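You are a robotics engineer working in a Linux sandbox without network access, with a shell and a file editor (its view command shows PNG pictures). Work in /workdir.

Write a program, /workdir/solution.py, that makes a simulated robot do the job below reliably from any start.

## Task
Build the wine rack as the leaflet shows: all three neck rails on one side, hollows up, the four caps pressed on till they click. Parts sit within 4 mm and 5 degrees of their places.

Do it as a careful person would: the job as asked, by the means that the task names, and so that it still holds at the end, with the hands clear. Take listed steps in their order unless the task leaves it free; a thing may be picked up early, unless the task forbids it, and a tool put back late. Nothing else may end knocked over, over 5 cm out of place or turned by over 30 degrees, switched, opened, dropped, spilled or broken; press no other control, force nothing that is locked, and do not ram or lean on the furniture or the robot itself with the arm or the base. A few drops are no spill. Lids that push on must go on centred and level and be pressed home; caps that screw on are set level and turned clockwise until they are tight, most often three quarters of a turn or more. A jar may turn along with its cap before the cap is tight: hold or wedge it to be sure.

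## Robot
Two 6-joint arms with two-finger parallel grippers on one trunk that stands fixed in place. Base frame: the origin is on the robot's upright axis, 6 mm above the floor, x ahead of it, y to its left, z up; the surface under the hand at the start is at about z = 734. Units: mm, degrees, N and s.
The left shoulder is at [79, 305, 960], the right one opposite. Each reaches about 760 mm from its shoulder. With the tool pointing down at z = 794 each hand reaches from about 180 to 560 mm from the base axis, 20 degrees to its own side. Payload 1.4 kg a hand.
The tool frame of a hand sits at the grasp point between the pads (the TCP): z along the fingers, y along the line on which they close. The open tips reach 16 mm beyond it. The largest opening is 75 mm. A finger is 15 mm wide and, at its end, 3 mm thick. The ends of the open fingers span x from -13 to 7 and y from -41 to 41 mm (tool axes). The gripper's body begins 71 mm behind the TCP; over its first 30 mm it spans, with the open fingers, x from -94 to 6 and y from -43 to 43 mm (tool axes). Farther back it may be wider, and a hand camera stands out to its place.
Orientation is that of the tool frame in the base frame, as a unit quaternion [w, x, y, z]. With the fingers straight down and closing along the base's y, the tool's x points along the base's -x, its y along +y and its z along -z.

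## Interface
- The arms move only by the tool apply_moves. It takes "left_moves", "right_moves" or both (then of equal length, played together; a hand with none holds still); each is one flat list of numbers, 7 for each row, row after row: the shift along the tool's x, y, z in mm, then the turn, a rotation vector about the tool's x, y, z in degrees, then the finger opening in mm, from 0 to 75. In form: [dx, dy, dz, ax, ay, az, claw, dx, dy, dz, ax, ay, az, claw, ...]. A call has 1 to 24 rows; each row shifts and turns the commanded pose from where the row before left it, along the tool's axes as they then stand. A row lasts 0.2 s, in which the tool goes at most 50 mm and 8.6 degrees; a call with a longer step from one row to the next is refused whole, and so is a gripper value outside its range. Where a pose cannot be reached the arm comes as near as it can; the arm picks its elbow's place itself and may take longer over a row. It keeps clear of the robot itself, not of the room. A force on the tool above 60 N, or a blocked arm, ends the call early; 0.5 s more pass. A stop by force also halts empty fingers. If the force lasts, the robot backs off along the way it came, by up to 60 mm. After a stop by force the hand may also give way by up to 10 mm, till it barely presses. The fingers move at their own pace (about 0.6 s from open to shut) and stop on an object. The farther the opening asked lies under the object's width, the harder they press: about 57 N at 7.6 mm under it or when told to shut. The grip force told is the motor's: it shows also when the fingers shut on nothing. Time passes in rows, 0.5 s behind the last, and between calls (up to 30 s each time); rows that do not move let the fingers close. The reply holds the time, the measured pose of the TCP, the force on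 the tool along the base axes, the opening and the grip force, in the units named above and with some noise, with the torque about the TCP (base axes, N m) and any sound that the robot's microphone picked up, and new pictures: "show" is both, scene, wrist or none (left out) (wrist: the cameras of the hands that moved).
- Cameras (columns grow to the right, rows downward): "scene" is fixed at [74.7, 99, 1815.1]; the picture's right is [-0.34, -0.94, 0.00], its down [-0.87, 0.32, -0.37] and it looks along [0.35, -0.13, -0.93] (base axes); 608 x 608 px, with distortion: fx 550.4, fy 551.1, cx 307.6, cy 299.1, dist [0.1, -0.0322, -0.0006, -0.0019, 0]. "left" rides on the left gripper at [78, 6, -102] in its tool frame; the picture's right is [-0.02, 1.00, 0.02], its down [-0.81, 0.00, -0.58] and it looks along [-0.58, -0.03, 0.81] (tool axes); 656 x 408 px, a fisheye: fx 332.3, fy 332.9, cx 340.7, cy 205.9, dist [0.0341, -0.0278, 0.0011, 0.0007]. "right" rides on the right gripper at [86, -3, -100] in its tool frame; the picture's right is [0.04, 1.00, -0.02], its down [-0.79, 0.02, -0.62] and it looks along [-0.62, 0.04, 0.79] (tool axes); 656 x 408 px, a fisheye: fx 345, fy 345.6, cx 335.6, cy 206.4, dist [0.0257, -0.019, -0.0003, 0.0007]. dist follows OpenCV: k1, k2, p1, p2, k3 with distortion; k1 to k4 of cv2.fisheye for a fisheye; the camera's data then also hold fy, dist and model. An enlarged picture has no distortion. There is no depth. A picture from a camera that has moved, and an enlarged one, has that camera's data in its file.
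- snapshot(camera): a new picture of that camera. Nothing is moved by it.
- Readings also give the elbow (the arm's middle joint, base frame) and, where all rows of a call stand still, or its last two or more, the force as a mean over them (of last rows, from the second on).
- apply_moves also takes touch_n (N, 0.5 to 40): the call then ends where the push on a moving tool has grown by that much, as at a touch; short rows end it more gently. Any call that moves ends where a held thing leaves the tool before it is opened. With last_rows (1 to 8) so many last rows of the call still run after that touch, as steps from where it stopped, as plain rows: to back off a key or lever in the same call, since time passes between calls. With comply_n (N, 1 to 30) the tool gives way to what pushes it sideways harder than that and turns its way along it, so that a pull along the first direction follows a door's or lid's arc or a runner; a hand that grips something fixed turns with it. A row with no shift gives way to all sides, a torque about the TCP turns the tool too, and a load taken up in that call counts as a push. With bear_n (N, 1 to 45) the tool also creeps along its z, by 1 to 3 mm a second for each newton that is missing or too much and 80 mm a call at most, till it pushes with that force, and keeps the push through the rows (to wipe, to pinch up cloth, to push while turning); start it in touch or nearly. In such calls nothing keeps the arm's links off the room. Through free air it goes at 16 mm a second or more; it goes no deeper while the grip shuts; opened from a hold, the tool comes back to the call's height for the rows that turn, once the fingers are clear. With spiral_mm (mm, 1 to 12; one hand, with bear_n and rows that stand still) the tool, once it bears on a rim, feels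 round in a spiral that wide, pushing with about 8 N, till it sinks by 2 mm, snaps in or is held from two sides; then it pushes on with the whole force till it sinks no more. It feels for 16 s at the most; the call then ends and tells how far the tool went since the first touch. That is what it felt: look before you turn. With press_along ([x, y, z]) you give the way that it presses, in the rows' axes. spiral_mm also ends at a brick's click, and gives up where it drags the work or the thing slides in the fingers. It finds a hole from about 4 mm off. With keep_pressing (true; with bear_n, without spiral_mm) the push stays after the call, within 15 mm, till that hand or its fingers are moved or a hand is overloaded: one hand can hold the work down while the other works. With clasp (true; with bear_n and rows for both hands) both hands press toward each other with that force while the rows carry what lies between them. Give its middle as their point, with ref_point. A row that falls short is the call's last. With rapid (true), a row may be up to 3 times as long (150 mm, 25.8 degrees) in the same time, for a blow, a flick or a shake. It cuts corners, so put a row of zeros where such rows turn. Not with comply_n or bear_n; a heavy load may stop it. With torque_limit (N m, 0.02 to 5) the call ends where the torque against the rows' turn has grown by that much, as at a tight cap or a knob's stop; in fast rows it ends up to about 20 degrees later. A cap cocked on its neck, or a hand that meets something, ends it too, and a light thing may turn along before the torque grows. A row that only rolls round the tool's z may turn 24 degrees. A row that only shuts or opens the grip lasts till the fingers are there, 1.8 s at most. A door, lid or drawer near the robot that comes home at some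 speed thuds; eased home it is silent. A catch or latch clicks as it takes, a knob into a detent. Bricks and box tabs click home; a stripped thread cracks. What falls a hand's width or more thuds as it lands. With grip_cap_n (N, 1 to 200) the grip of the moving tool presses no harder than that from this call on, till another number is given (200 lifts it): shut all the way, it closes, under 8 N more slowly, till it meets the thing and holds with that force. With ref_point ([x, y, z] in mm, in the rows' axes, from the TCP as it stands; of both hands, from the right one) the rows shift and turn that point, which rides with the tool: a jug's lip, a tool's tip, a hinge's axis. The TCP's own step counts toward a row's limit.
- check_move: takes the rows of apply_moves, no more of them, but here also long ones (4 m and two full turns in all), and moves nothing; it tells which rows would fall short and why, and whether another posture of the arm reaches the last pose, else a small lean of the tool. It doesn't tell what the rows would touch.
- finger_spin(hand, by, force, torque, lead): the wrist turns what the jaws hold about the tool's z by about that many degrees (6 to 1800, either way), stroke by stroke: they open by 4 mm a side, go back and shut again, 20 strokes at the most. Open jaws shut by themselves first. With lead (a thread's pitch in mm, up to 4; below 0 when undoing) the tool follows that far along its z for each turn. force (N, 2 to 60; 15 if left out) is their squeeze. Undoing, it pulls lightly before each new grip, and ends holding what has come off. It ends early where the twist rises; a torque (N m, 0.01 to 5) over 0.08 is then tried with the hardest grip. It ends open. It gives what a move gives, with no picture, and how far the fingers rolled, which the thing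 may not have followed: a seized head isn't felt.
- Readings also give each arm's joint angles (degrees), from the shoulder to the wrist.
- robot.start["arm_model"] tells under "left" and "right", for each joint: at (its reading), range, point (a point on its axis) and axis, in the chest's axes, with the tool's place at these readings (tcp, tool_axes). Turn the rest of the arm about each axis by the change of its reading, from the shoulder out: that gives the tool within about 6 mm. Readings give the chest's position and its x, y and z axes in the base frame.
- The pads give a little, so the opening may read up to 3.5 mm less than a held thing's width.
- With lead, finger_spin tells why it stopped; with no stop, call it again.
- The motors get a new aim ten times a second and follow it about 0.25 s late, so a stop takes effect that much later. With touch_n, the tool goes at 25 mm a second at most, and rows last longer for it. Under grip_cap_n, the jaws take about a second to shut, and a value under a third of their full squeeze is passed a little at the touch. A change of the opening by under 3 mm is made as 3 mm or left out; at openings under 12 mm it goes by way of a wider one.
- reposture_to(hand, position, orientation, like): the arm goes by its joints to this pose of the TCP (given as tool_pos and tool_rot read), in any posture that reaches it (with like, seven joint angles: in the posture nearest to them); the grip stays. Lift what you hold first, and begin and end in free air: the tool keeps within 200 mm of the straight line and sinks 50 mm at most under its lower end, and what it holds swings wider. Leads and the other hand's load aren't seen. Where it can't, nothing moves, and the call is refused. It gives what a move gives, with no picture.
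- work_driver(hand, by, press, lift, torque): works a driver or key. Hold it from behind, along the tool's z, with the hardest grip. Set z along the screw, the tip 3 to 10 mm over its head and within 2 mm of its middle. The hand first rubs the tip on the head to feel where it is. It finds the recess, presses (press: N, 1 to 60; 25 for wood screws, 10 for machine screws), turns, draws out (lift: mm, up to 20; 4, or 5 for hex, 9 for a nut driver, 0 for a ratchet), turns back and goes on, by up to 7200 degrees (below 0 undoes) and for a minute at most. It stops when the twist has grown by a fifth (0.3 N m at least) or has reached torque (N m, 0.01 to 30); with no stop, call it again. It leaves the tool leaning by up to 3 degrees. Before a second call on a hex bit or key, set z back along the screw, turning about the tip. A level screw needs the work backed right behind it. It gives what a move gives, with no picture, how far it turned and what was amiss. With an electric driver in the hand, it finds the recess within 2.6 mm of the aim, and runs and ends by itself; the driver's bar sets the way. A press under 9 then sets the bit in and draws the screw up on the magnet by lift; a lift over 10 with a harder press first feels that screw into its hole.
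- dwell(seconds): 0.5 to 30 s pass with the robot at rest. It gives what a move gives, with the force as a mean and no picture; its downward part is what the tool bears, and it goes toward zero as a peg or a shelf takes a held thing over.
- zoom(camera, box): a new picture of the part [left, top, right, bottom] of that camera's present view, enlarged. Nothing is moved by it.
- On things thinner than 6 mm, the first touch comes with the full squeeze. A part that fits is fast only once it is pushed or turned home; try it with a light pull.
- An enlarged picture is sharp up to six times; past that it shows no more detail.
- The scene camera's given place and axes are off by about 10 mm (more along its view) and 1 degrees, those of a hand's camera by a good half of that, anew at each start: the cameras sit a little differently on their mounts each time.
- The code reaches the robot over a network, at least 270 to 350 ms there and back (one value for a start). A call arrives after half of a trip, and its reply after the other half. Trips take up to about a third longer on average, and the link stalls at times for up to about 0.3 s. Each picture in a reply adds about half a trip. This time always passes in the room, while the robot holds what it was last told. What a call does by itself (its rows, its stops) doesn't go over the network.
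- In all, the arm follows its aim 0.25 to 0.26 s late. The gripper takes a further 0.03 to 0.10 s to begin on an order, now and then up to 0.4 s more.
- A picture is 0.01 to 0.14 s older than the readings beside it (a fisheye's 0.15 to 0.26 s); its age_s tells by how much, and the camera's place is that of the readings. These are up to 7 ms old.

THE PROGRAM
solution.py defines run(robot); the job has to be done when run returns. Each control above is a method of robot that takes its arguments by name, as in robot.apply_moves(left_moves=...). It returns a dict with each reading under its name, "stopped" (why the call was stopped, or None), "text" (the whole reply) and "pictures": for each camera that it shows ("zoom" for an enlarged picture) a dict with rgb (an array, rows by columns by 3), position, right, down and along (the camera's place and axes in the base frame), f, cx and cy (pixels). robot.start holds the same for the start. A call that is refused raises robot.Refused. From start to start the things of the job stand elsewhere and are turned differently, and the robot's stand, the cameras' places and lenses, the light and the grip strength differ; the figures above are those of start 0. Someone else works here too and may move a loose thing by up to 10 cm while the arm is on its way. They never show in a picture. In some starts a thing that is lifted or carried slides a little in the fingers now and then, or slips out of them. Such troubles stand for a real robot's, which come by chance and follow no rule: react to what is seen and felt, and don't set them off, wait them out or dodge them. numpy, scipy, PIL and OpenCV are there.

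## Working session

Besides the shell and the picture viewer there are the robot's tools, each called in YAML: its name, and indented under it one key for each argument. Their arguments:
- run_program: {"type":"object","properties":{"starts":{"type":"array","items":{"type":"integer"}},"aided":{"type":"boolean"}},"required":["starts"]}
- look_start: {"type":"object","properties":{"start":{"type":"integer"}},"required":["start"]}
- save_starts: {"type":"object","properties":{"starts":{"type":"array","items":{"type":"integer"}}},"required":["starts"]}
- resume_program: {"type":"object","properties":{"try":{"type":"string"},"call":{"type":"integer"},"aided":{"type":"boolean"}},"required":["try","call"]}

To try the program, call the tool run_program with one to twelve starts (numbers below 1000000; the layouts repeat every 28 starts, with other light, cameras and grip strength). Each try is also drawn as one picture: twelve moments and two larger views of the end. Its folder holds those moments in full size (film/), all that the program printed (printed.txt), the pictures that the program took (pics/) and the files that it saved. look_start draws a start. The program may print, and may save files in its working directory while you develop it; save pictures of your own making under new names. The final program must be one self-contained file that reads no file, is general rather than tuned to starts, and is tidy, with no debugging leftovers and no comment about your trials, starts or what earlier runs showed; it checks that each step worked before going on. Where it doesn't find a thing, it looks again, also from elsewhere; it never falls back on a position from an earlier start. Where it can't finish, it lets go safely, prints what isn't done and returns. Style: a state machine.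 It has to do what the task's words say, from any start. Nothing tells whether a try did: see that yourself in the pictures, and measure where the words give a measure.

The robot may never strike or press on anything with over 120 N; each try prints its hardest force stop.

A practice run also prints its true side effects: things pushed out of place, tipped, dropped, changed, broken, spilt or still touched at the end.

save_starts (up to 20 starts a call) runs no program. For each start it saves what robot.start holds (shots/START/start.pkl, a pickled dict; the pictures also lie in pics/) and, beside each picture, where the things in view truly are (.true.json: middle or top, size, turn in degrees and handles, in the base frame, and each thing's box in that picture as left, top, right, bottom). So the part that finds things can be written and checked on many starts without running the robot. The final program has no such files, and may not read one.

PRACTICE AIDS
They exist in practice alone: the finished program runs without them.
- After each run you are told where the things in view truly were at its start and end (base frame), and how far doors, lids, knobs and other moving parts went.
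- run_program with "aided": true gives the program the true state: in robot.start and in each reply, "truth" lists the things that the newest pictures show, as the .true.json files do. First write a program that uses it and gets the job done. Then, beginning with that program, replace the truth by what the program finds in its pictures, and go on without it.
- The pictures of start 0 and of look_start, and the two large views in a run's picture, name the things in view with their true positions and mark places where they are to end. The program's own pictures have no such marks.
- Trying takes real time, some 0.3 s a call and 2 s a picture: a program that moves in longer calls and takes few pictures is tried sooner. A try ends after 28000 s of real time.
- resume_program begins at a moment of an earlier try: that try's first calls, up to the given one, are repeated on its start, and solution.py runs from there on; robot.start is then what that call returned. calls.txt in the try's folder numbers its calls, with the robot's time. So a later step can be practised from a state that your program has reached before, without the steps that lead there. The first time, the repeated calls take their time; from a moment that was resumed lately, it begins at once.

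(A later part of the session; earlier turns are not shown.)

```bash
cd /workdir && ls . src dev runs && wc -l src/* && cat src/00_head.py src/10_geometry.py src/20_shapes.py
```

```text
.:
dev
pics
runs
shots
solution.py
src
start0
v

dev:
V005.pkl
V005b.pkl
ba0.py
build.py
cal1.pkl
cal12.pkl
cal17.pkl
cal8.pkl
fit0.py
head2.py
kin.py
mont.py
parts1.pkl
parts12.pkl
parts17.pkl
parts8.pkl
probe_head.py
sol.py
t1.py
t2.py
t3.py
t4.py
t5.py
t6.py
t7.py
t8.py
tools.py

runs:
003_start16
005_start16
006_start16
007_start1
007_start12
007_start17
007_start8
008_start0
008_start1
008_start12
008_start14
008_start17
008_start19
008_start2
008_start23
008_start26
008_start7

src:
00_head.py
10_geometry.py
20_shapes.py
30_view.py
40_world.py
   16 src/00_head.py
  121 src/10_geometry.py
  147 src/20_shapes.py
  117 src/30_view.py
  264 src/40_world.py
  665 total
"""Builds the wine rack of the leaflet with two soft arms and their hand cameras.

Outlines of the parts are fitted to the hand cameras' pictures. One Kalman filter holds
the places of all parts together with the errors of the arms' own readings, so every
picture sharpens both. A state machine (Job) works through the leaflet part by part.
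Units are mm, degrees and N; poses are 4 x 4 matrices in the robot's base frame.
"""
import itertools
from dataclasses import dataclass
from functools import cached_property

import cv2
import numpy as np
from scipy import ndimage
from scipy.sparse.csgraph import dijkstra
from scipy.spatial.transform import Rotation
# ---------------------------------------------------------------- rigid motions

X, Y, Z = np.eye(3)
RAD = np.pi / 180
inv = np.linalg.inv


def norm(v):
    return np.linalg.norm(v, axis=-1)


def unit(v):
    return v / (norm(v)[..., None] + 1e-12)


def wrap(angle):
    return (angle + 180) % 360 - 180


def shift(x=0., y=0., z=0.):
    """Translation; arrays give a stack of poses."""
    p = np.stack(np.broadcast_arrays(x, y, z), -1)
    T = np.tile(np.eye(4), p.shape[:-1] + (1, 1))
    T[..., :3, 3] = p
    return T


def turn(axis, angle):
    """Rotation about 'x', 'y' or 'z'; an array of angles gives a stack of poses."""
    i, j = {'x': (1, 2), 'y': (2, 0), 'z': (0, 1)}[axis]
    c, s = np.cos(np.radians(angle)), np.sin(np.radians(angle))
    T = np.tile(np.eye(4), np.shape(angle) + (1, 1))
    T[..., i, i], T[..., i, j], T[..., j, i], T[..., j, j] = c, -s, s, c
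    return T


def twist(v):
    """Pose from a shift and a rotation vector."""
    T = shift(*v[:3])
    T[:3, :3] = Rotation.from_rotvec(v[3:], degrees=True).as_matrix()
    return T


def untwist(T):
    return np.r_[T[:3, 3], Rotation.from_matrix(T[:3, :3]).as_rotvec(degrees=True)]


def carry(T, points):
    """The points moved by a pose, or by each of a stack of poses."""
    origin = T[:3, 3] if T.ndim == 2 else T[..., None, :3, 3]
    return np.asarray(points, float) @ np.swapaxes(T[..., :3, :3], -1, -2) + origin


def heading(T):
    return np.degrees(np.arctan2(T[..., 1, 0], T[..., 0, 0]))


def adjoint(T):
    """Maps a small motion in the frame T (mm, degrees) to a screw of the base frame."""
    R, A = T[:3, :3], np.zeros((6, 6))
    A[:3, :3], A[3:, 3:] = R, R * RAD
    A[:3, 3:] = np.cross(T[:3, 3], R.T).T * RAD
    return A


def grid(*axes):
    """All combinations of the given values, as one flat array for each axis."""
    return [a.ravel() for a in np.meshgrid(*axes, indexing='ij')]


# ---------------------------------------------------------------- arm kinematics

SIDES = {'left': 1, 'right': -1}
FOOT = {side: np.array([60., 300 * sign, 960]) for side, sign in SIDES.items()}
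SHOULDER, UPPER_ARM, FOREARM, CRANK, WRIST = 20., 264., 252.24, 13.76, 74.
TOOL = np.array([44., 0, 166.3])
JOINT_LOW = np.array([-148., -88, 27, -88, -88, -118])
JOINT_HIGH = np.array([148., 118, 175, 88, 88, 118])


def joints_for(side, T):
    """Joint angles that put the tool at T; NaN where the arm is too short."""
    wrist = T[..., :3, 3] - T[..., :3, :3] @ TOOL - FOOT[side]
    azimuth = np.degrees(np.arctan2(wrist[..., 1], wrist[..., 0]))
    L = turn('z', -azimuth) @ T
    pitch = np.arctan2(L[..., 0, 2], L[..., 2, 2]) % (2 * np.pi)
    c, s = np.cos(pitch), np.sin(pitch)
    sway = np.arcsin(np.clip(L[..., 1, 2], -1, 1))
    roll = np.arctan2(s * L[..., 2, 1] - c * L[..., 0, 1], c * L[..., 0, 0] - s * L[..., 2, 0])
    r, z = norm(wrist[..., :2]) - SHOULDER - WRIST * s, wrist[..., 2] - WRIST * c
    cosine = (r * r + z * z - UPPER_ARM ** 2 - FOREARM ** 2) / (2 * UPPER_ARM * FOREARM)
    bend = np.arccos(np.where(np.abs(cosine) <= 1, cosine, np.nan))
    lift = np.arctan2(r, z) - np.arctan2(FOREARM * np.sin(bend), UPPER_ARM + FOREARM * np.cos(bend))
    elbow = bend + CRANK * RAD
    return np.degrees(np.stack([azimuth * RAD, lift, elbow, pitch - lift - elbow, -sway, roll], -1))


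def links_at(side, q):
    """The frames of the six joints and of the tool for the joint angles q."""
    q = np.moveaxis(q, -1, 0)
    steps = [shift(*FOOT[side]) @ turn('z', q[0]), shift(SHOULDER) @ turn('y', q[1]),
             shift(z=UPPER_ARM) @ turn('y', q[2] - CRANK), shift(z=FOREARM) @ turn('y', q[3] + CRANK),
             shift(z=WRIST) @ turn('x', q[4]), turn('z', q[5]), shift(*TOOL)]
    return list(itertools.accumulate(steps, np.matmul))


def joint_axes(links):
    """A point on the axis of each joint, and the directions of these axes."""
    return (np.array([T[:3, 3] for T in links[:6]]),
            np.array([T[:3, i] for T, i in zip(links, (2, 1, 1, 1, 0, 2))]))


def joint_room(side, T):
    """Degrees left to the nearest joint limit with the tool at T; negative if out of reach."""
    q = joints_for(side, T)
    return np.nan_to_num(np.minimum(q - JOINT_LOW, JOINT_HIGH - q).min(-1), nan=-90)


def tool_pose(x, y, z, yaw=0., tilt=0.):
    """Fingers down, the camera looking toward yaw, then the tips swung that way by tilt."""
    return shift(x, y, z) @ turn('z', yaw) @ turn('y', 180 - tilt)
# ---------------------------------------------------------------- shapes
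# An edge is sampled in short pieces: [middle, direction times length, normal, normal].
# The normals are those of the two faces that meet there, times the faces' widths.

def straight_edge(a, b, normal_1, normal_2, step=6):
    a, b = np.asarray(a, float), np.asarray(b, float)
    n = max(1, round(norm(b - a) / step))
    return [[a + (i + .5) / n * (b - a), (b - a) / n, normal_1, normal_2] for i in range(n)]


def round_edge(centre, radius, normal_1, normal_2, n=18):
    """A level circle; its normals are given as (outward, upward)."""
    spokes = turn('z', np.arange(n) * 360 / n)[:, :3, 0]
    return [[centre + radius * u, np.cross(Z, u) * 2 * np.pi * radius / n,
             normal_1[0] * u + normal_1[1] * Z, normal_2[0] * u + normal_2[1] * Z] for u in spokes]


def outside(excess):
    """Signed distance to a box, from a point's excess over it along each axis."""
    return norm(np.maximum(excess, 0)) + np.minimum(excess.max(-1), 0)


class Bar:
    """A flat-bottomed solid along x whose top follows the heights zs."""

    def __init__(self, xs, zs, width):
        self.xs, self.zs = np.array(xs, float), np.array(zs, float)
        self.low = np.array([xs[0], -width / 2, 0])
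        self.high = np.array([xs[-1], width / 2, max(zs)])
        corners = np.c_[np.r_[xs[0], xs, xs[-1]], np.zeros(len(xs) + 2), np.r_[0, zs, 0]]
        sides = np.roll(corners, -1, 0) - corners
        normals, half = np.cross(sides, Y), width / 2 * Y
        self.edges = []
        for i, (corner, side, normal) in enumerate(zip(corners, sides, normals)):
            for out in (half, -half):
                self.edges += straight_edge(corner + out, corner + side + out,
                                            unit(normal) * width, unit(out) * min(zs))
            if unit(normal) @ unit(normals[i - 1]) < .85:
                self.edges += straight_edge(corner - half, corner + half, unit(normal) * min(zs),
                                            unit(normals[i - 1]) * min(zs), 4 + width / 100)

    def hides(self, points, rays, reach):
        a, b = (self.low - points) / rays, (self.high - points) / rays
        enter = np.maximum(np.minimum(a, b).max(1), 1)
        leave = np.minimum(np.maximum(a, b).min(1), reach)
        hit = enter < leave
        inner = points[hit, None] + rays[hit, None] * np.linspace(enter[hit], leave[hit], 9).T[..., None]
        hit[hit] = (inner[..., 2] < np.interp(inner[..., 0], self.xs, self.zs)).any(1)
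        return hit

    def distance(self, points):
        return outside(np.maximum(self.low - points, points - self.high))


class Rod:
    """An upright round solid with a profile of (radius, height) that narrows at the top."""

    def __init__(self, profile, x=0, y=0, facets=24):
        self.axis, profile = np.array([x, y, 0.]), np.array(profile, float)
        (self.radius, self.bottom), self.shoulder, self.top = profile[0], profile[1, 1], profile[-1, 1]
        sides = np.diff(profile, axis=0)
        normals = np.vstack([[0, -20], np.c_[sides[:, 1], -sides[:, 0]], [0, profile[-1, 0]]])
        self.edges = []
        for (radius, z), below, above in zip(profile, normals, normals[1:]):
            self.edges += round_edge(self.axis + z * Z, radius, below, above)
        for a, b, normal in zip(profile, profile[1:], unit(normals[1:]) / 100):
            for angle in np.arange(facets) * 360 / facets:
                here, before, after = (np.array([turn('z', angle + k * 180 / facets)[:3, 0], Z])
                                       for k in (0, -1, 1))
                self.edges += straight_edge(self.axis + a @ here, self.axis + b @ here,
                                            normal @ before, normal @ after, 5)

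    def hides(self, points, rays, reach):
        points = points - self.axis
        a, b = (self.bottom - points[:, 2]) / rays[:, 2], (self.shoulder - points[:, 2]) / rays[:, 2]
        enter, leave = np.maximum(np.minimum(a, b), .7), np.minimum(np.maximum(a, b), reach)
        nearest = np.clip(-(points * rays)[:, :2].sum(1) / (rays ** 2)[:, :2].sum(1), enter, leave)
        return (enter < leave) & (norm((points + rays * nearest[:, None])[:, :2]) < .98 * self.radius)

    def distance(self, points):
        z = points[..., 2]
        return outside(np.stack([norm((points - self.axis)[..., :2]) - self.radius,
                                 np.maximum(self.bottom - z, z - self.top)], -1))


class Shape:
    """A part at its nominal size; the origin is the middle of its underside."""

    def __init__(self, size, solids, holes=()):
        self.size, self.solids = np.array(size, float), solids
        rims = [round_edge(np.array([x, 0, size[2] - 1.2]), 6.2, (0, 8), (0, 8)) for x in holes]
        self.edges = np.concatenate([solid.edges for solid in solids] + rims)


PEG_X, PEG_Y, PEG_RADIUS, PEG_LENGTH = 112., 80., 6., 58.
BOARD, RAIL, SLEEVE, TIE, CAP = 18., 34., 70., 12., 22.
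CORNERS = [(i * PEG_X, j * PEG_Y) for i in (-1, 1) for j in (-1, 1)]


def peg(foot, x=0, y=0):
    top = foot + PEG_LENGTH
    return Rod([(PEG_RADIUS, foot), (PEG_RADIUS, top - 1.8), (PEG_RADIUS - 1.8, top)], x, y)


def rail(radius, depth):
    """A rail with two round hollows of this radius and depth."""
    x = radius * np.sin(np.linspace(-1, 1, 11) * np.arccos(1 - depth / radius))
    z = RAIL - depth + radius - np.sqrt(radius ** 2 - x ** 2)
    bar = Bar(np.r_[-130, x - 50, x + 50, 130], np.r_[RAIL, z, z, RAIL], 22)
    return Shape((260, 22, RAIL), [bar], (-PEG_X, PEG_X))


SHAPES = {
    'base': Shape((270, 194, BOARD), [Bar((-134.5, 134.5), (17.5, 17.5), 193)]
                  + [peg(BOARD, x, y) for x, y in CORNERS]),
    'neck rail': rail(17, 10),
    'bottle rail': rail(40, 16),
    'upright': Shape((22, 22, SLEEVE + PEG_LENGTH),
                     [Rod([(10.9, 0), (10.9, SLEEVE - 1), (9.9, SLEEVE)]), peg(SLEEVE)]),
    'side tie': Shape((194, 22, TIE), [Bar((-97, 97), (TIE, TIE), 22)], (-PEG_Y, PEG_Y)),
    'cap': Shape((26, 26, CAP), [Rod([(12.9, 0), (12.9, 15.5), (6, CAP)])]),
}
RAILS = ('neck rail', 'bottle rail')
ROUND = ('upright', 'cap')
KIT = {'base': 1, 'neck rail': 3, 'bottle rail': 3, 'upright': 8, 'side tie': 2, 'cap': 4}

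# The shelf that the arms stand on.
SHELF, SHELF_PLACE = Bar((-140, 156), (60, 60), 920), np.array([0, 0, 812.])

# Cross-sections of a finger in the tool frame: z, front x, rear x, thickness.
FINGER = np.array([[16, 6.5, -5, 3], [-11.4, 5.5, -23.2, 8.2], [-52, 4.5, -50, 25.5], [-90, 4.5, -75, 25.5]])


def finger_corners(sign, gap):
    """For each cross-section: inner front, inner rear, outer rear and outer front corner."""
    return np.array([[(x, sign * (gap / 2 + y), z) for x, y in ((front, 0), (rear, 0), (rear, thick), (front, thick))]
                     for z, front, rear, thick in FINGER])


def finger_edges(gap):
    edges = []
    for sign in (-1, 1):
        tip, knee, root, _ = finger_corners(sign, gap)
        for corner, normals in ((1, (-sign * Y, Z - X)), (3, (X, sign * Y + .3 * Z))):
            for a, b in ((tip, knee), (knee, (knee + root) / 2)):
                edges += straight_edge(a[corner], b[corner], *np.array(normals) / 100, 3)[1:-1]
    return np.array(edges)
```

```bash
cd /workdir && cat src/30_view.py src/40_world.py
```

```text
# ---------------------------------------------------------------- pictures

def read_pose(reply, side):
    T = shift(*reply[side + '_tool_pos'])
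    T[:3, :3] = Rotation.from_quat(np.roll(reply[side + '_tool_rot'], -1)).as_matrix()
    return T


class View:
    """A picture of a hand camera, with the hand's readings at that time."""

    def __init__(self, side, picture, reply):
        self.side, self.rgb = side, picture['rgb']
        self.reading, self.gap = read_pose(reply, side), reply[side + '_finger_gap']
        self.focal = np.array([picture['f'], picture.get('fy', picture['f'])])
        self.centre = np.array([picture['cx'], picture['cy']])
        self.size = np.array(self.rgb.shape[1::-1])
        self.fisheye = np.r_[picture['dist'][::-1], 1] if picture.get('model') == 'fisheye' else None
        self.pose = shift(*picture['position'])
        self.pose[:3, :3] = Rotation.from_matrix(
            np.c_[picture['right'], picture['down'], picture['along']]).as_matrix()
        self.open = np.ones(self.rgb.shape[:2], bool)

    def pixels(self, points):
        """Where points of the camera's frame show in the picture."""
        if self.fisheye is None:
            return points[..., :2] / np.maximum(points[..., 2:], 1) * self.focal + self.centre
        r = norm(points[..., :2]) + 1e-9
        angle = np.minimum(np.arctan2(r, points[..., 2]), 1.5)
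        stretch = angle * np.polyval(self.fisheye, angle ** 2) / r
        return points[..., :2] * stretch[..., None] * self.focal + self.centre

    def project(self, points):
        return self.pixels(carry(inv(self.pose), points))

    def lookup(self, image, uv, *layer):
        """Values of a map over the picture at the pixels uv; zero outside."""
        inside = ((uv >= 0) & (uv <= self.size - 1)).all(-1)
        i = np.clip(uv + .5, 0, self.size - 1).astype(int)
        return image[(*layer, i[..., 1], i[..., 0])] * inside

    def mask_hand(self, mount, margin):
        """Closes the pixels that show the hand itself or lie outside the lens."""
        closed = np.zeros(self.open.shape, np.uint8)
        half = max(45, self.gap / 2 + 27)
        pieces = [np.transpose(grid((6, -90), (-half, half), (-62, -95)))]
        for sign in (-1, 1):
            corners = finger_corners(sign, self.gap)
            pieces += [corners[i:i + 2].reshape(-1, 3) for i in range(3)]
        for corners in pieces:
            points = np.linspace(corners[:, None], corners[None], 5).reshape(-1, 3)
            uv = np.clip(self.pixels(carry(inv(mount), points)), -2e4, 2e4)
            cv2.fillConvexPoly(closed, cv2.convexHull(uv.round().astype(np.int32)), 1)
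        if self.fisheye is not None:
            regions, _ = ndimage.label(self.rgb.max(2) < 6)
            closed[np.isin(regions, regions[[0, 0, -1, -1], [0, -1, 0, -1]]) & (regions > 0)] = 1
        self.open = cv2.distanceTransform(1 - closed, cv2.DIST_L2, 3) > margin * self.focal[0] / 130
        self.open[:3] = self.open[-3:] = self.open[:, :3] = self.open[:, -3:] = False

    @cached_property
    def colour(self):
        """Brightness and two colour differences, weighted for finding edges."""
        r, g, b = np.moveaxis(self.rgb.astype(np.float32), 2, 0)
        return np.dstack([.35 * r + .5 * g + .15 * b, 1.5 * (r - g), .7 * (g - b)])

    @cached_property
    def redness(self):
        smooth = cv2.GaussianBlur(self.rgb.astype(np.float32), (0, 0), .8) + 6
        return np.log(smooth[..., 0] / smooth[..., 1])

    @cached_property
    def edge_maps(self):
        """How well each pixel lies on an edge of each of 8 directions: sharp, and smeared."""
        smooth = cv2.GaussianBlur(self.colour, (0, 0), .7)
        gx, gy = cv2.Sobel(smooth, -1, 1, 0) / 8, cv2.Sobel(smooth, -1, 0, 1) / 8
        xx, xy, yy = (gx * gx).sum(2), (gx * gy).sum(2), (gy * gy).sum(2)
        sharp, smeared, width = [], [], max(2, self.focal[0] / 250)
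        for c, s in turn('z', np.arange(8) * 22.5)[:, :2, 0].astype(np.float32):
            along = np.abs(c * c * xx + 2 * c * s * xy + s * s * yy)
            edge = np.maximum(np.sqrt(np.abs(xx + yy - along)) - 1.5 * np.sqrt(along), 0) ** 2
            edge = (255 * edge / (edge + 16)).astype(np.uint8) * self.open
            sharp.append(edge)
            smeared.append(cv2.GaussianBlur(cv2.dilate(cv2.blur(edge, (2, 2)), np.ones((5, 5))), (0, 0), width))
        return np.array(sharp), np.array(smeared)

    def edge_support(self, uv, direction, smeared=False):
        layer = np.round(np.arctan2(direction[..., 1], direction[..., 0]) * 8 / np.pi).astype(int) % 8
        return self.lookup(self.edge_maps[smeared], uv, layer) / 255

    def edges_across(self, uv, direction, reach, keep=5):
        """The clearest edges on a line across each outline piece: offsets, and trust from 0 to 1."""
        normal = direction[:, ::-1] * (-1, 1)
        steps = np.arange(-reach - 2, reach + 2.1, .5)
        line = uv[:, None] + steps[:, None] * normal[:, None]
        spacing = max(1, self.focal[0] / 500)
        profile = np.mean([cv2.remap(self.colour, (line + k * spacing * direction[:, None]).astype(np.float32), None,
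                                     cv2.INTER_CUBIC, borderMode=cv2.BORDER_REPLICATE) for k in range(-2, 3)], 0)
        slope = 2 * norm(ndimage.gaussian_filter1d(profile, 1.4, axis=1, order=1))
        before, here, after = slope[:, 3:-5], slope[:, 4:-4], slope[:, 5:-3]
        peak = (here > before) & (here >= after) & (here > 1.5)
        offset = steps[4:-4] + peak * .25 * (before - after) / np.minimum(before - 2 * here + after, -1e-6)
        best = np.argsort(-(peak * here), axis=1)[:, :keep]
        trust = peak * here ** 2 / (here ** 2 + 20)
        return np.take_along_axis(offset, best, 1), np.take_along_axis(trust, best, 1)


def visible_pieces(edges, eyes, focal):
    """Which edge pieces show from each eye (in the shape's frame), and which of them bound it."""
    a, b = (eyes @ edges[:, k].T - (edges[:, 0] * edges[:, k]).sum(1) for k in (2, 3))
    bounding = a * b < 0
    return bounding | (np.minimum(a, b) * focal > 2.5 * (eyes ** 2).sum(-1)[..., None]), bounding


def hidden_by(solids, eye, points):
    """Which points lie behind the solids, all in the solids' frame."""
    rays, reach = unit(eye - points) + 1e-9, norm(eye - points)
    return np.any([solid.hides(points, rays, reach) for solid in solids], 0)
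# ---------------------------------------------------------------- the estimate of the world

TABLE_HEIGHT = 735.
SCALE, TABLE = 0, 1

# What is unknown about each arm, with its spread before any picture is taken.
ARM_UNKNOWNS = {
    'offset': [.7, 1, 1.8, 2.5, 2.2, 1.5],      # of each joint's reading
    'sag': [.1, .3, .6, .8],                    # of joints 2 to 5, degrees for each N m
    'play': [.11],                              # of joint 1, which no weight holds to one side
    'foot': [1.5, 1.5, 1.5, .4, .4, 0],
    'tool': [.7, .7, 1, .3, .3, 0],
    'mount': [5, 5, 8, .6, .6, .6],             # of the camera
    'drift': [.4, .4, .4, .08, .08, .08],       # whatever else changes with the posture
}
FADING = {'play': 40, 'drift': 200}             # mm of travel after which these are new
LINK_WEIGHTS = np.array([13.7, 9.8, 4.9, 9.8])


@dataclass(eq=False)
class Part:
    kind: str
    states: slice
    holder: object = 'table'    # 'table', the side of a hand, or the base
    anchor: np.ndarray = None   # the pose in the holder's frame, which the states correct


@dataclass
class Outline:
    """The edge pieces that a picture should show, one row for each."""
    owner: np.ndarray       # index of the part; the fingers come last
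    uv: np.ndarray
    direction: np.ndarray
    length: np.ndarray      # pixels
    bounding: np.ndarray
    jacobian: np.ndarray    # of uv by the states


class World:
    """Kalman filter over the kit's scale, the table's height, the arms' errors and the parts' poses."""

    def __init__(self, readings):
        self.x, self.cov = np.zeros(0), np.zeros((0, 0))
        self.extend([.05, 12])
        self.arm = {side: {name: self.extend(spread) for name, spread in ARM_UNKNOWNS.items()} for side in SIDES}
        self.first_spread = self.cov.copy()
        self.readings, self.mounts, self.parts = dict(readings), {}, []
        self.random = np.random.default_rng(0)

    def extend(self, spread):
        n = len(self.x)
        self.x, self.cov = np.r_[self.x, np.zeros(len(spread))], np.pad(self.cov, (0, len(spread)))
        self.cov[n:, n:] = np.diag(np.square(spread))
        return slice(n, len(self.x))

    @property
    def scale(self):
        return 1 + self.x[SCALE]

    @property
    def table(self):
        return TABLE_HEIGHT + self.x[TABLE]

    def moved(self, side, reading):
        """Takes a hand's new reading; errors that belong to the old posture fade."""
        step = untwist(inv(self.readings[side]) @ reading)
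        self.readings[side] = reading
        for name, travel in FADING.items():
            states, keep = self.arm[side][name], np.exp(-(norm(step[:3]) + 3 * norm(step[3:])) / travel)
            self.x[states] *= keep
            self.cov[states] *= keep
            self.cov[:, states] *= keep
            self.cov[states, states] += np.diag(np.square(ARM_UNKNOWNS[name])) * (1 - keep ** 2)

    def hand_frame(self, side, reading):
        """The true pose of a tool that reads so, and its screw for each state."""
        arm, J = self.arm[side], np.zeros((6, len(self.x)))
        points, axes = joint_axes(links_at(side, joints_for(side, reading)))
        masses = np.array([points[1:3].mean(0), points[2:4].mean(0), points[4], points[4] + 60 * axes[5]])
        torque = np.array([-LINK_WEIGHTS[j - 1:] @ np.cross(axes[j], masses[j - 1:] - points[j])[:, 2] / 1000
                           for j in range(1, 5)])
        error = self.x[arm['offset']] + np.r_[self.x[arm['play']], self.x[arm['sag']] * torque, 0]
        foot = shift(*FOOT[side])
        T = foot @ twist(self.x[arm['foot']]) @ inv(foot)
        for point, R in zip(points, Rotation.from_rotvec(axes * error[:, None] * RAD).as_matrix()):
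            T = T @ np.r_[np.c_[R, point - R @ point], [[0, 0, 0, 1]]]
        T = T @ reading @ twist(self.x[arm['tool']] + self.x[arm['drift']])
        screws = np.c_[np.cross(points, axes), axes].T * RAD
        J[:, arm['offset']], J[:, arm['play']], J[:, arm['sag']] = screws, screws[:, :1], screws[:, 1:5] * torque
        J[:, arm['foot']] = adjoint(foot)
        J[:, arm['tool']] = J[:, arm['drift']] = adjoint(T)
        return T, J

    def hand(self, side):
        return self.hand_frame(side, self.readings[side])[0]

    def reading_for(self, side, pose):
        """What a hand has to read in order to be truly at this pose."""
        reading = pose
        for _ in range(4):
            if np.isfinite(joints_for(side, reading)).all():
                reading = reading @ inv(self.hand_frame(side, reading)[0]) @ pose
        return reading

    def mount(self, side):
        return self.mounts[side] @ twist(self.x[self.arm[side]['mount']])

    def part_frame(self, part):
        """The pose of a part, and its screw for each state."""
        anchor = part.anchor.copy()
        if part.holder == 'table':
            T, J = shift(z=self.table), np.zeros((6, len(self.x)))
            J[2, TABLE] = 1
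        elif part.holder in SIDES:
            T, J = self.hand_frame(part.holder, self.readings[part.holder])
        else:
            T, J = self.part_frame(part.holder)
            J[:3, SCALE] += T[:3, :3] @ anchor[:3, 3]
            anchor[:3, 3] *= self.scale
        T = T @ anchor @ twist(self.x[part.states])
        J[:, part.states] = adjoint(T)
        return T, J

    def pose(self, part):
        return self.part_frame(part)[0]

    def add(self, kind, pose, spread):
        part = Part(kind, self.extend([0] * 6))
        self.parts.append(part)
        self.lay(part, pose, spread)
        return part

    def lay(self, part, pose, spread):
        self.attach(part, 'table', shift(z=-self.table) @ pose)
        self.loosen(part, spread)

    def attach(self, part, holder, anchor):
        part.holder, part.anchor = holder, anchor
        self.x[part.states] = self.cov[part.states] = self.cov[:, part.states] = 0

    def loosen(self, part, spread, frame=None):
        """The part may have moved by this spread: along the base's axes, or in the given frame."""
        pose = self.pose(part)
        A = inv(adjoint(pose)) @ adjoint(shift(*pose[:3, 3]) if frame is None else frame) * spread
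        self.cov[part.states, part.states] += A @ A.T

    def pin(self, states):
        """Takes these states as exact, which fixes the frame that all else is told in."""
        link = self.cov[:, states]
        self.cov -= link @ np.linalg.pinv(link[states], 1e-9) @ link.T

    def in_shape(self, part):
        """The map from the base frame into the part's nominal shape."""
        return np.diag([*[1 / self.scale] * 3, 1]) @ inv(self.pose(part))

    def hidden(self, eye, points):
        hidden = hidden_by([SHELF], eye - SHELF_PLACE, points - SHELF_PLACE)
        for part in self.parts:
            T = self.in_shape(part)
            hidden |= hidden_by(SHAPES[part.kind].solids, carry(T, eye), carry(T, points))
        return hidden

    def outline(self, view):
        """Puts the view at its estimated pose and lists the edges that it should show."""
        hand, by_hand = self.hand_frame(view.side, view.reading)
        view.pose = hand @ self.mount(view.side)
        eye, by_camera = view.pose[:3, 3], by_hand.copy()
        by_camera[:, self.arm[view.side]['mount']] = adjoint(view.pose)
        bodies = [(SHAPES[part.kind].edges, self.scale, *self.part_frame(part)) for part in self.parts]
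        if view.gap > 35:
            bodies.append((finger_edges(view.gap), 1, hand, by_hand))
        rows = []
        for index, (edges, scale, T, _) in enumerate(bodies):
            shown, bounding = visible_pieces(edges, carry(inv(T), eye) / scale, view.focal[0])
            arm, piece = np.moveaxis(edges[shown, :2] @ T[:3, :3].T, 1, 0)
            rows.append(np.c_[np.full(len(arm), index), bounding[shown], T[:3, 3] + scale * arm, scale * piece,
                              arm * (index < len(self.parts))])
        rows = np.concatenate(rows)
        rows[:, 4] = np.maximum(rows[:, 4], self.table + 1)     # the foot of a part is lost in its shadow
        keep = view.lookup(view.open, view.project(rows[:, 2:5]))
        keep[keep] = ~self.hidden(eye, rows[keep, 2:5])
        rows = rows[keep | (rows[:, 0] == len(self.parts))]
        owner, points = rows[:, 0].astype(int), rows[:, 2:5]
        uv = view.project(points)
        by_point = np.stack([view.project(points + .01 * axis) - uv for axis in (X, Y, Z)], -1) * 100
        piece = (by_point @ rows[:, 5:8, None])[..., 0]
        by_screw = np.concatenate([by_point, np.cross(points[:, None], by_point)], -1)
        jacobian = np.zeros((len(uv), 2, len(self.x)))
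        for index, body in enumerate(bodies):
            jacobian[owner == index] = by_screw[owner == index] @ (body[3] - by_camera)
        jacobian[..., SCALE] += (by_point @ rows[:, 8:11, None])[..., 0]
        return Outline(owner, uv, unit(piece), norm(piece), rows[:, 1] > 0, jacobian)

    def rough_fit(self, view, outline):
        """Searches the likely states for those that lay the outline on edges of the picture."""
        weight = outline.length * (.3 + outline.bounding)
        weight /= np.sqrt(np.bincount(outline.owner, weight))[outline.owner]
        pieces = self.random.choice(len(weight), 300, p=weight / weight.sum())
        J = outline.jacobian[pieces].reshape(-1, len(self.x))
        values, vectors = np.linalg.eigh(self.cov)
        root = vectors * np.sqrt(np.maximum(values, 0))
        root = root @ np.linalg.svd(J @ root, full_matrices=False)[2][:12].T
        best = np.zeros((1, 12))
        for width in (1.3, .7, .4, .25, .15, .08):
            tries = best[self.random.integers(len(best), size=800)] + width * self.random.normal(size=(800, 12))
            tries = np.r_[best, tries]
            uv = outline.uv[pieces] + (tries @ (J @ root).T).reshape(len(tries), -1, 2)
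            score = view.edge_support(uv, outline.direction[pieces], True).mean(1) - .002 * (tries ** 2).sum(1)
            best = tries[np.argsort(-score)[:20]]
        self.x = self.x + root @ best[0]

    def observe(self, view):
        """Fits the states to a picture. Gives, for each part, its outline's length and the share found."""
        self.moved(view.side, view.reading)
        self.mounts.setdefault(view.side, inv(view.reading) @ view.pose)
        mount = self.arm[view.side]['mount']
        view.mask_hand(self.mount(view.side), 1.5 if self.cov[mount, mount][0, 0] < 4 else -1)
        prior, information, blur = self.x.copy(), np.zeros_like(self.cov), None
        for final in (2, .8, .6, .6):
            outline = self.outline(view)
            if len(outline.uv) < 10:
                break
            if blur is None:
                spread = np.sqrt(((outline.jacobian[::3] @ self.cov) * outline.jacobian[::3]).sum((1, 2)))
                blur = np.clip(np.percentile(spread, 98) * .7, 1, view.focal[0] / 100)
                if blur > view.focal[0] / 140:
                    self.rough_fit(view, outline)
                    view.mask_hand(self.mount(view.side), 1.5)
                    outline = self.outline(view)
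            information = self.settle(view, outline, prior, blur, min(blur, final))
            blur = min(blur, final)
        self.cov = np.linalg.solve(np.eye(len(prior)) + self.cov @ information, self.cov)
        self.cov = (self.cov + self.cov.T) / 2
        return self.agreement(view)

    def settle(self, view, outline, prior, first_blur, last_blur):
        """Draws the outline onto the edges near it, ever more choosily. Gives the information gained."""
        offset, trust = view.edges_across(outline.uv, outline.direction, round(2.5 * first_blur + 1))
        J = np.einsum('ni,nij->nj', outline.direction[:, ::-1] * (-1, 1), outline.jacobian)
        used = np.flatnonzero(J.any(0))
        J, start, link = J[:, used], self.x[used], self.cov[:, used]
        worth = np.minimum(outline.length, 12) * (.5 + .5 * outline.bounding) / 5
        worth /= np.sqrt(1 + np.bincount(outline.owner, worth) / 100)[outline.owner]
        for blur in np.geomspace(first_blur, last_blur, 6):
            near = trust * np.exp(-.5 * ((offset - (J @ (self.x[used] - start))[:, None]) / blur) ** 2)
            total = near.sum(1) + 1e-9
            weight = worth * total / (total + .25) * min(1, 1.5 / blur) ** 2
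            H = J.T @ (J * weight[:, None])
            pull = J.T @ (weight * (near * offset).sum(1) / total) + H @ (start - prior[used])
            self.x = prior + link @ np.linalg.solve(np.eye(len(used)) + H @ link[used], pull)
        information = np.zeros_like(self.cov)
        information[np.ix_(used, used)] = H
        return information

    def agreement(self, view):
        """For each part: the pixels of outline that the picture should show, and the share that it does."""
        outline, n = self.outline(view), len(self.parts) + 1
        if not len(outline.uv):
            return {part: (0, 0) for part in self.parts}
        offset, trust = view.edges_across(outline.uv, outline.direction, 3)
        found = ((np.abs(offset) < .6 + view.focal[0] / 800) & (trust > .25)).any(1)
        weight = outline.length * (.5 + .5 * outline.bounding)
        length, good = np.bincount(outline.owner, weight, n), np.bincount(outline.owner, weight * found, n)
        return {part: (length[i], good[i] / max(length[i], 1)) for i, part in enumerate(self.parts)}
```

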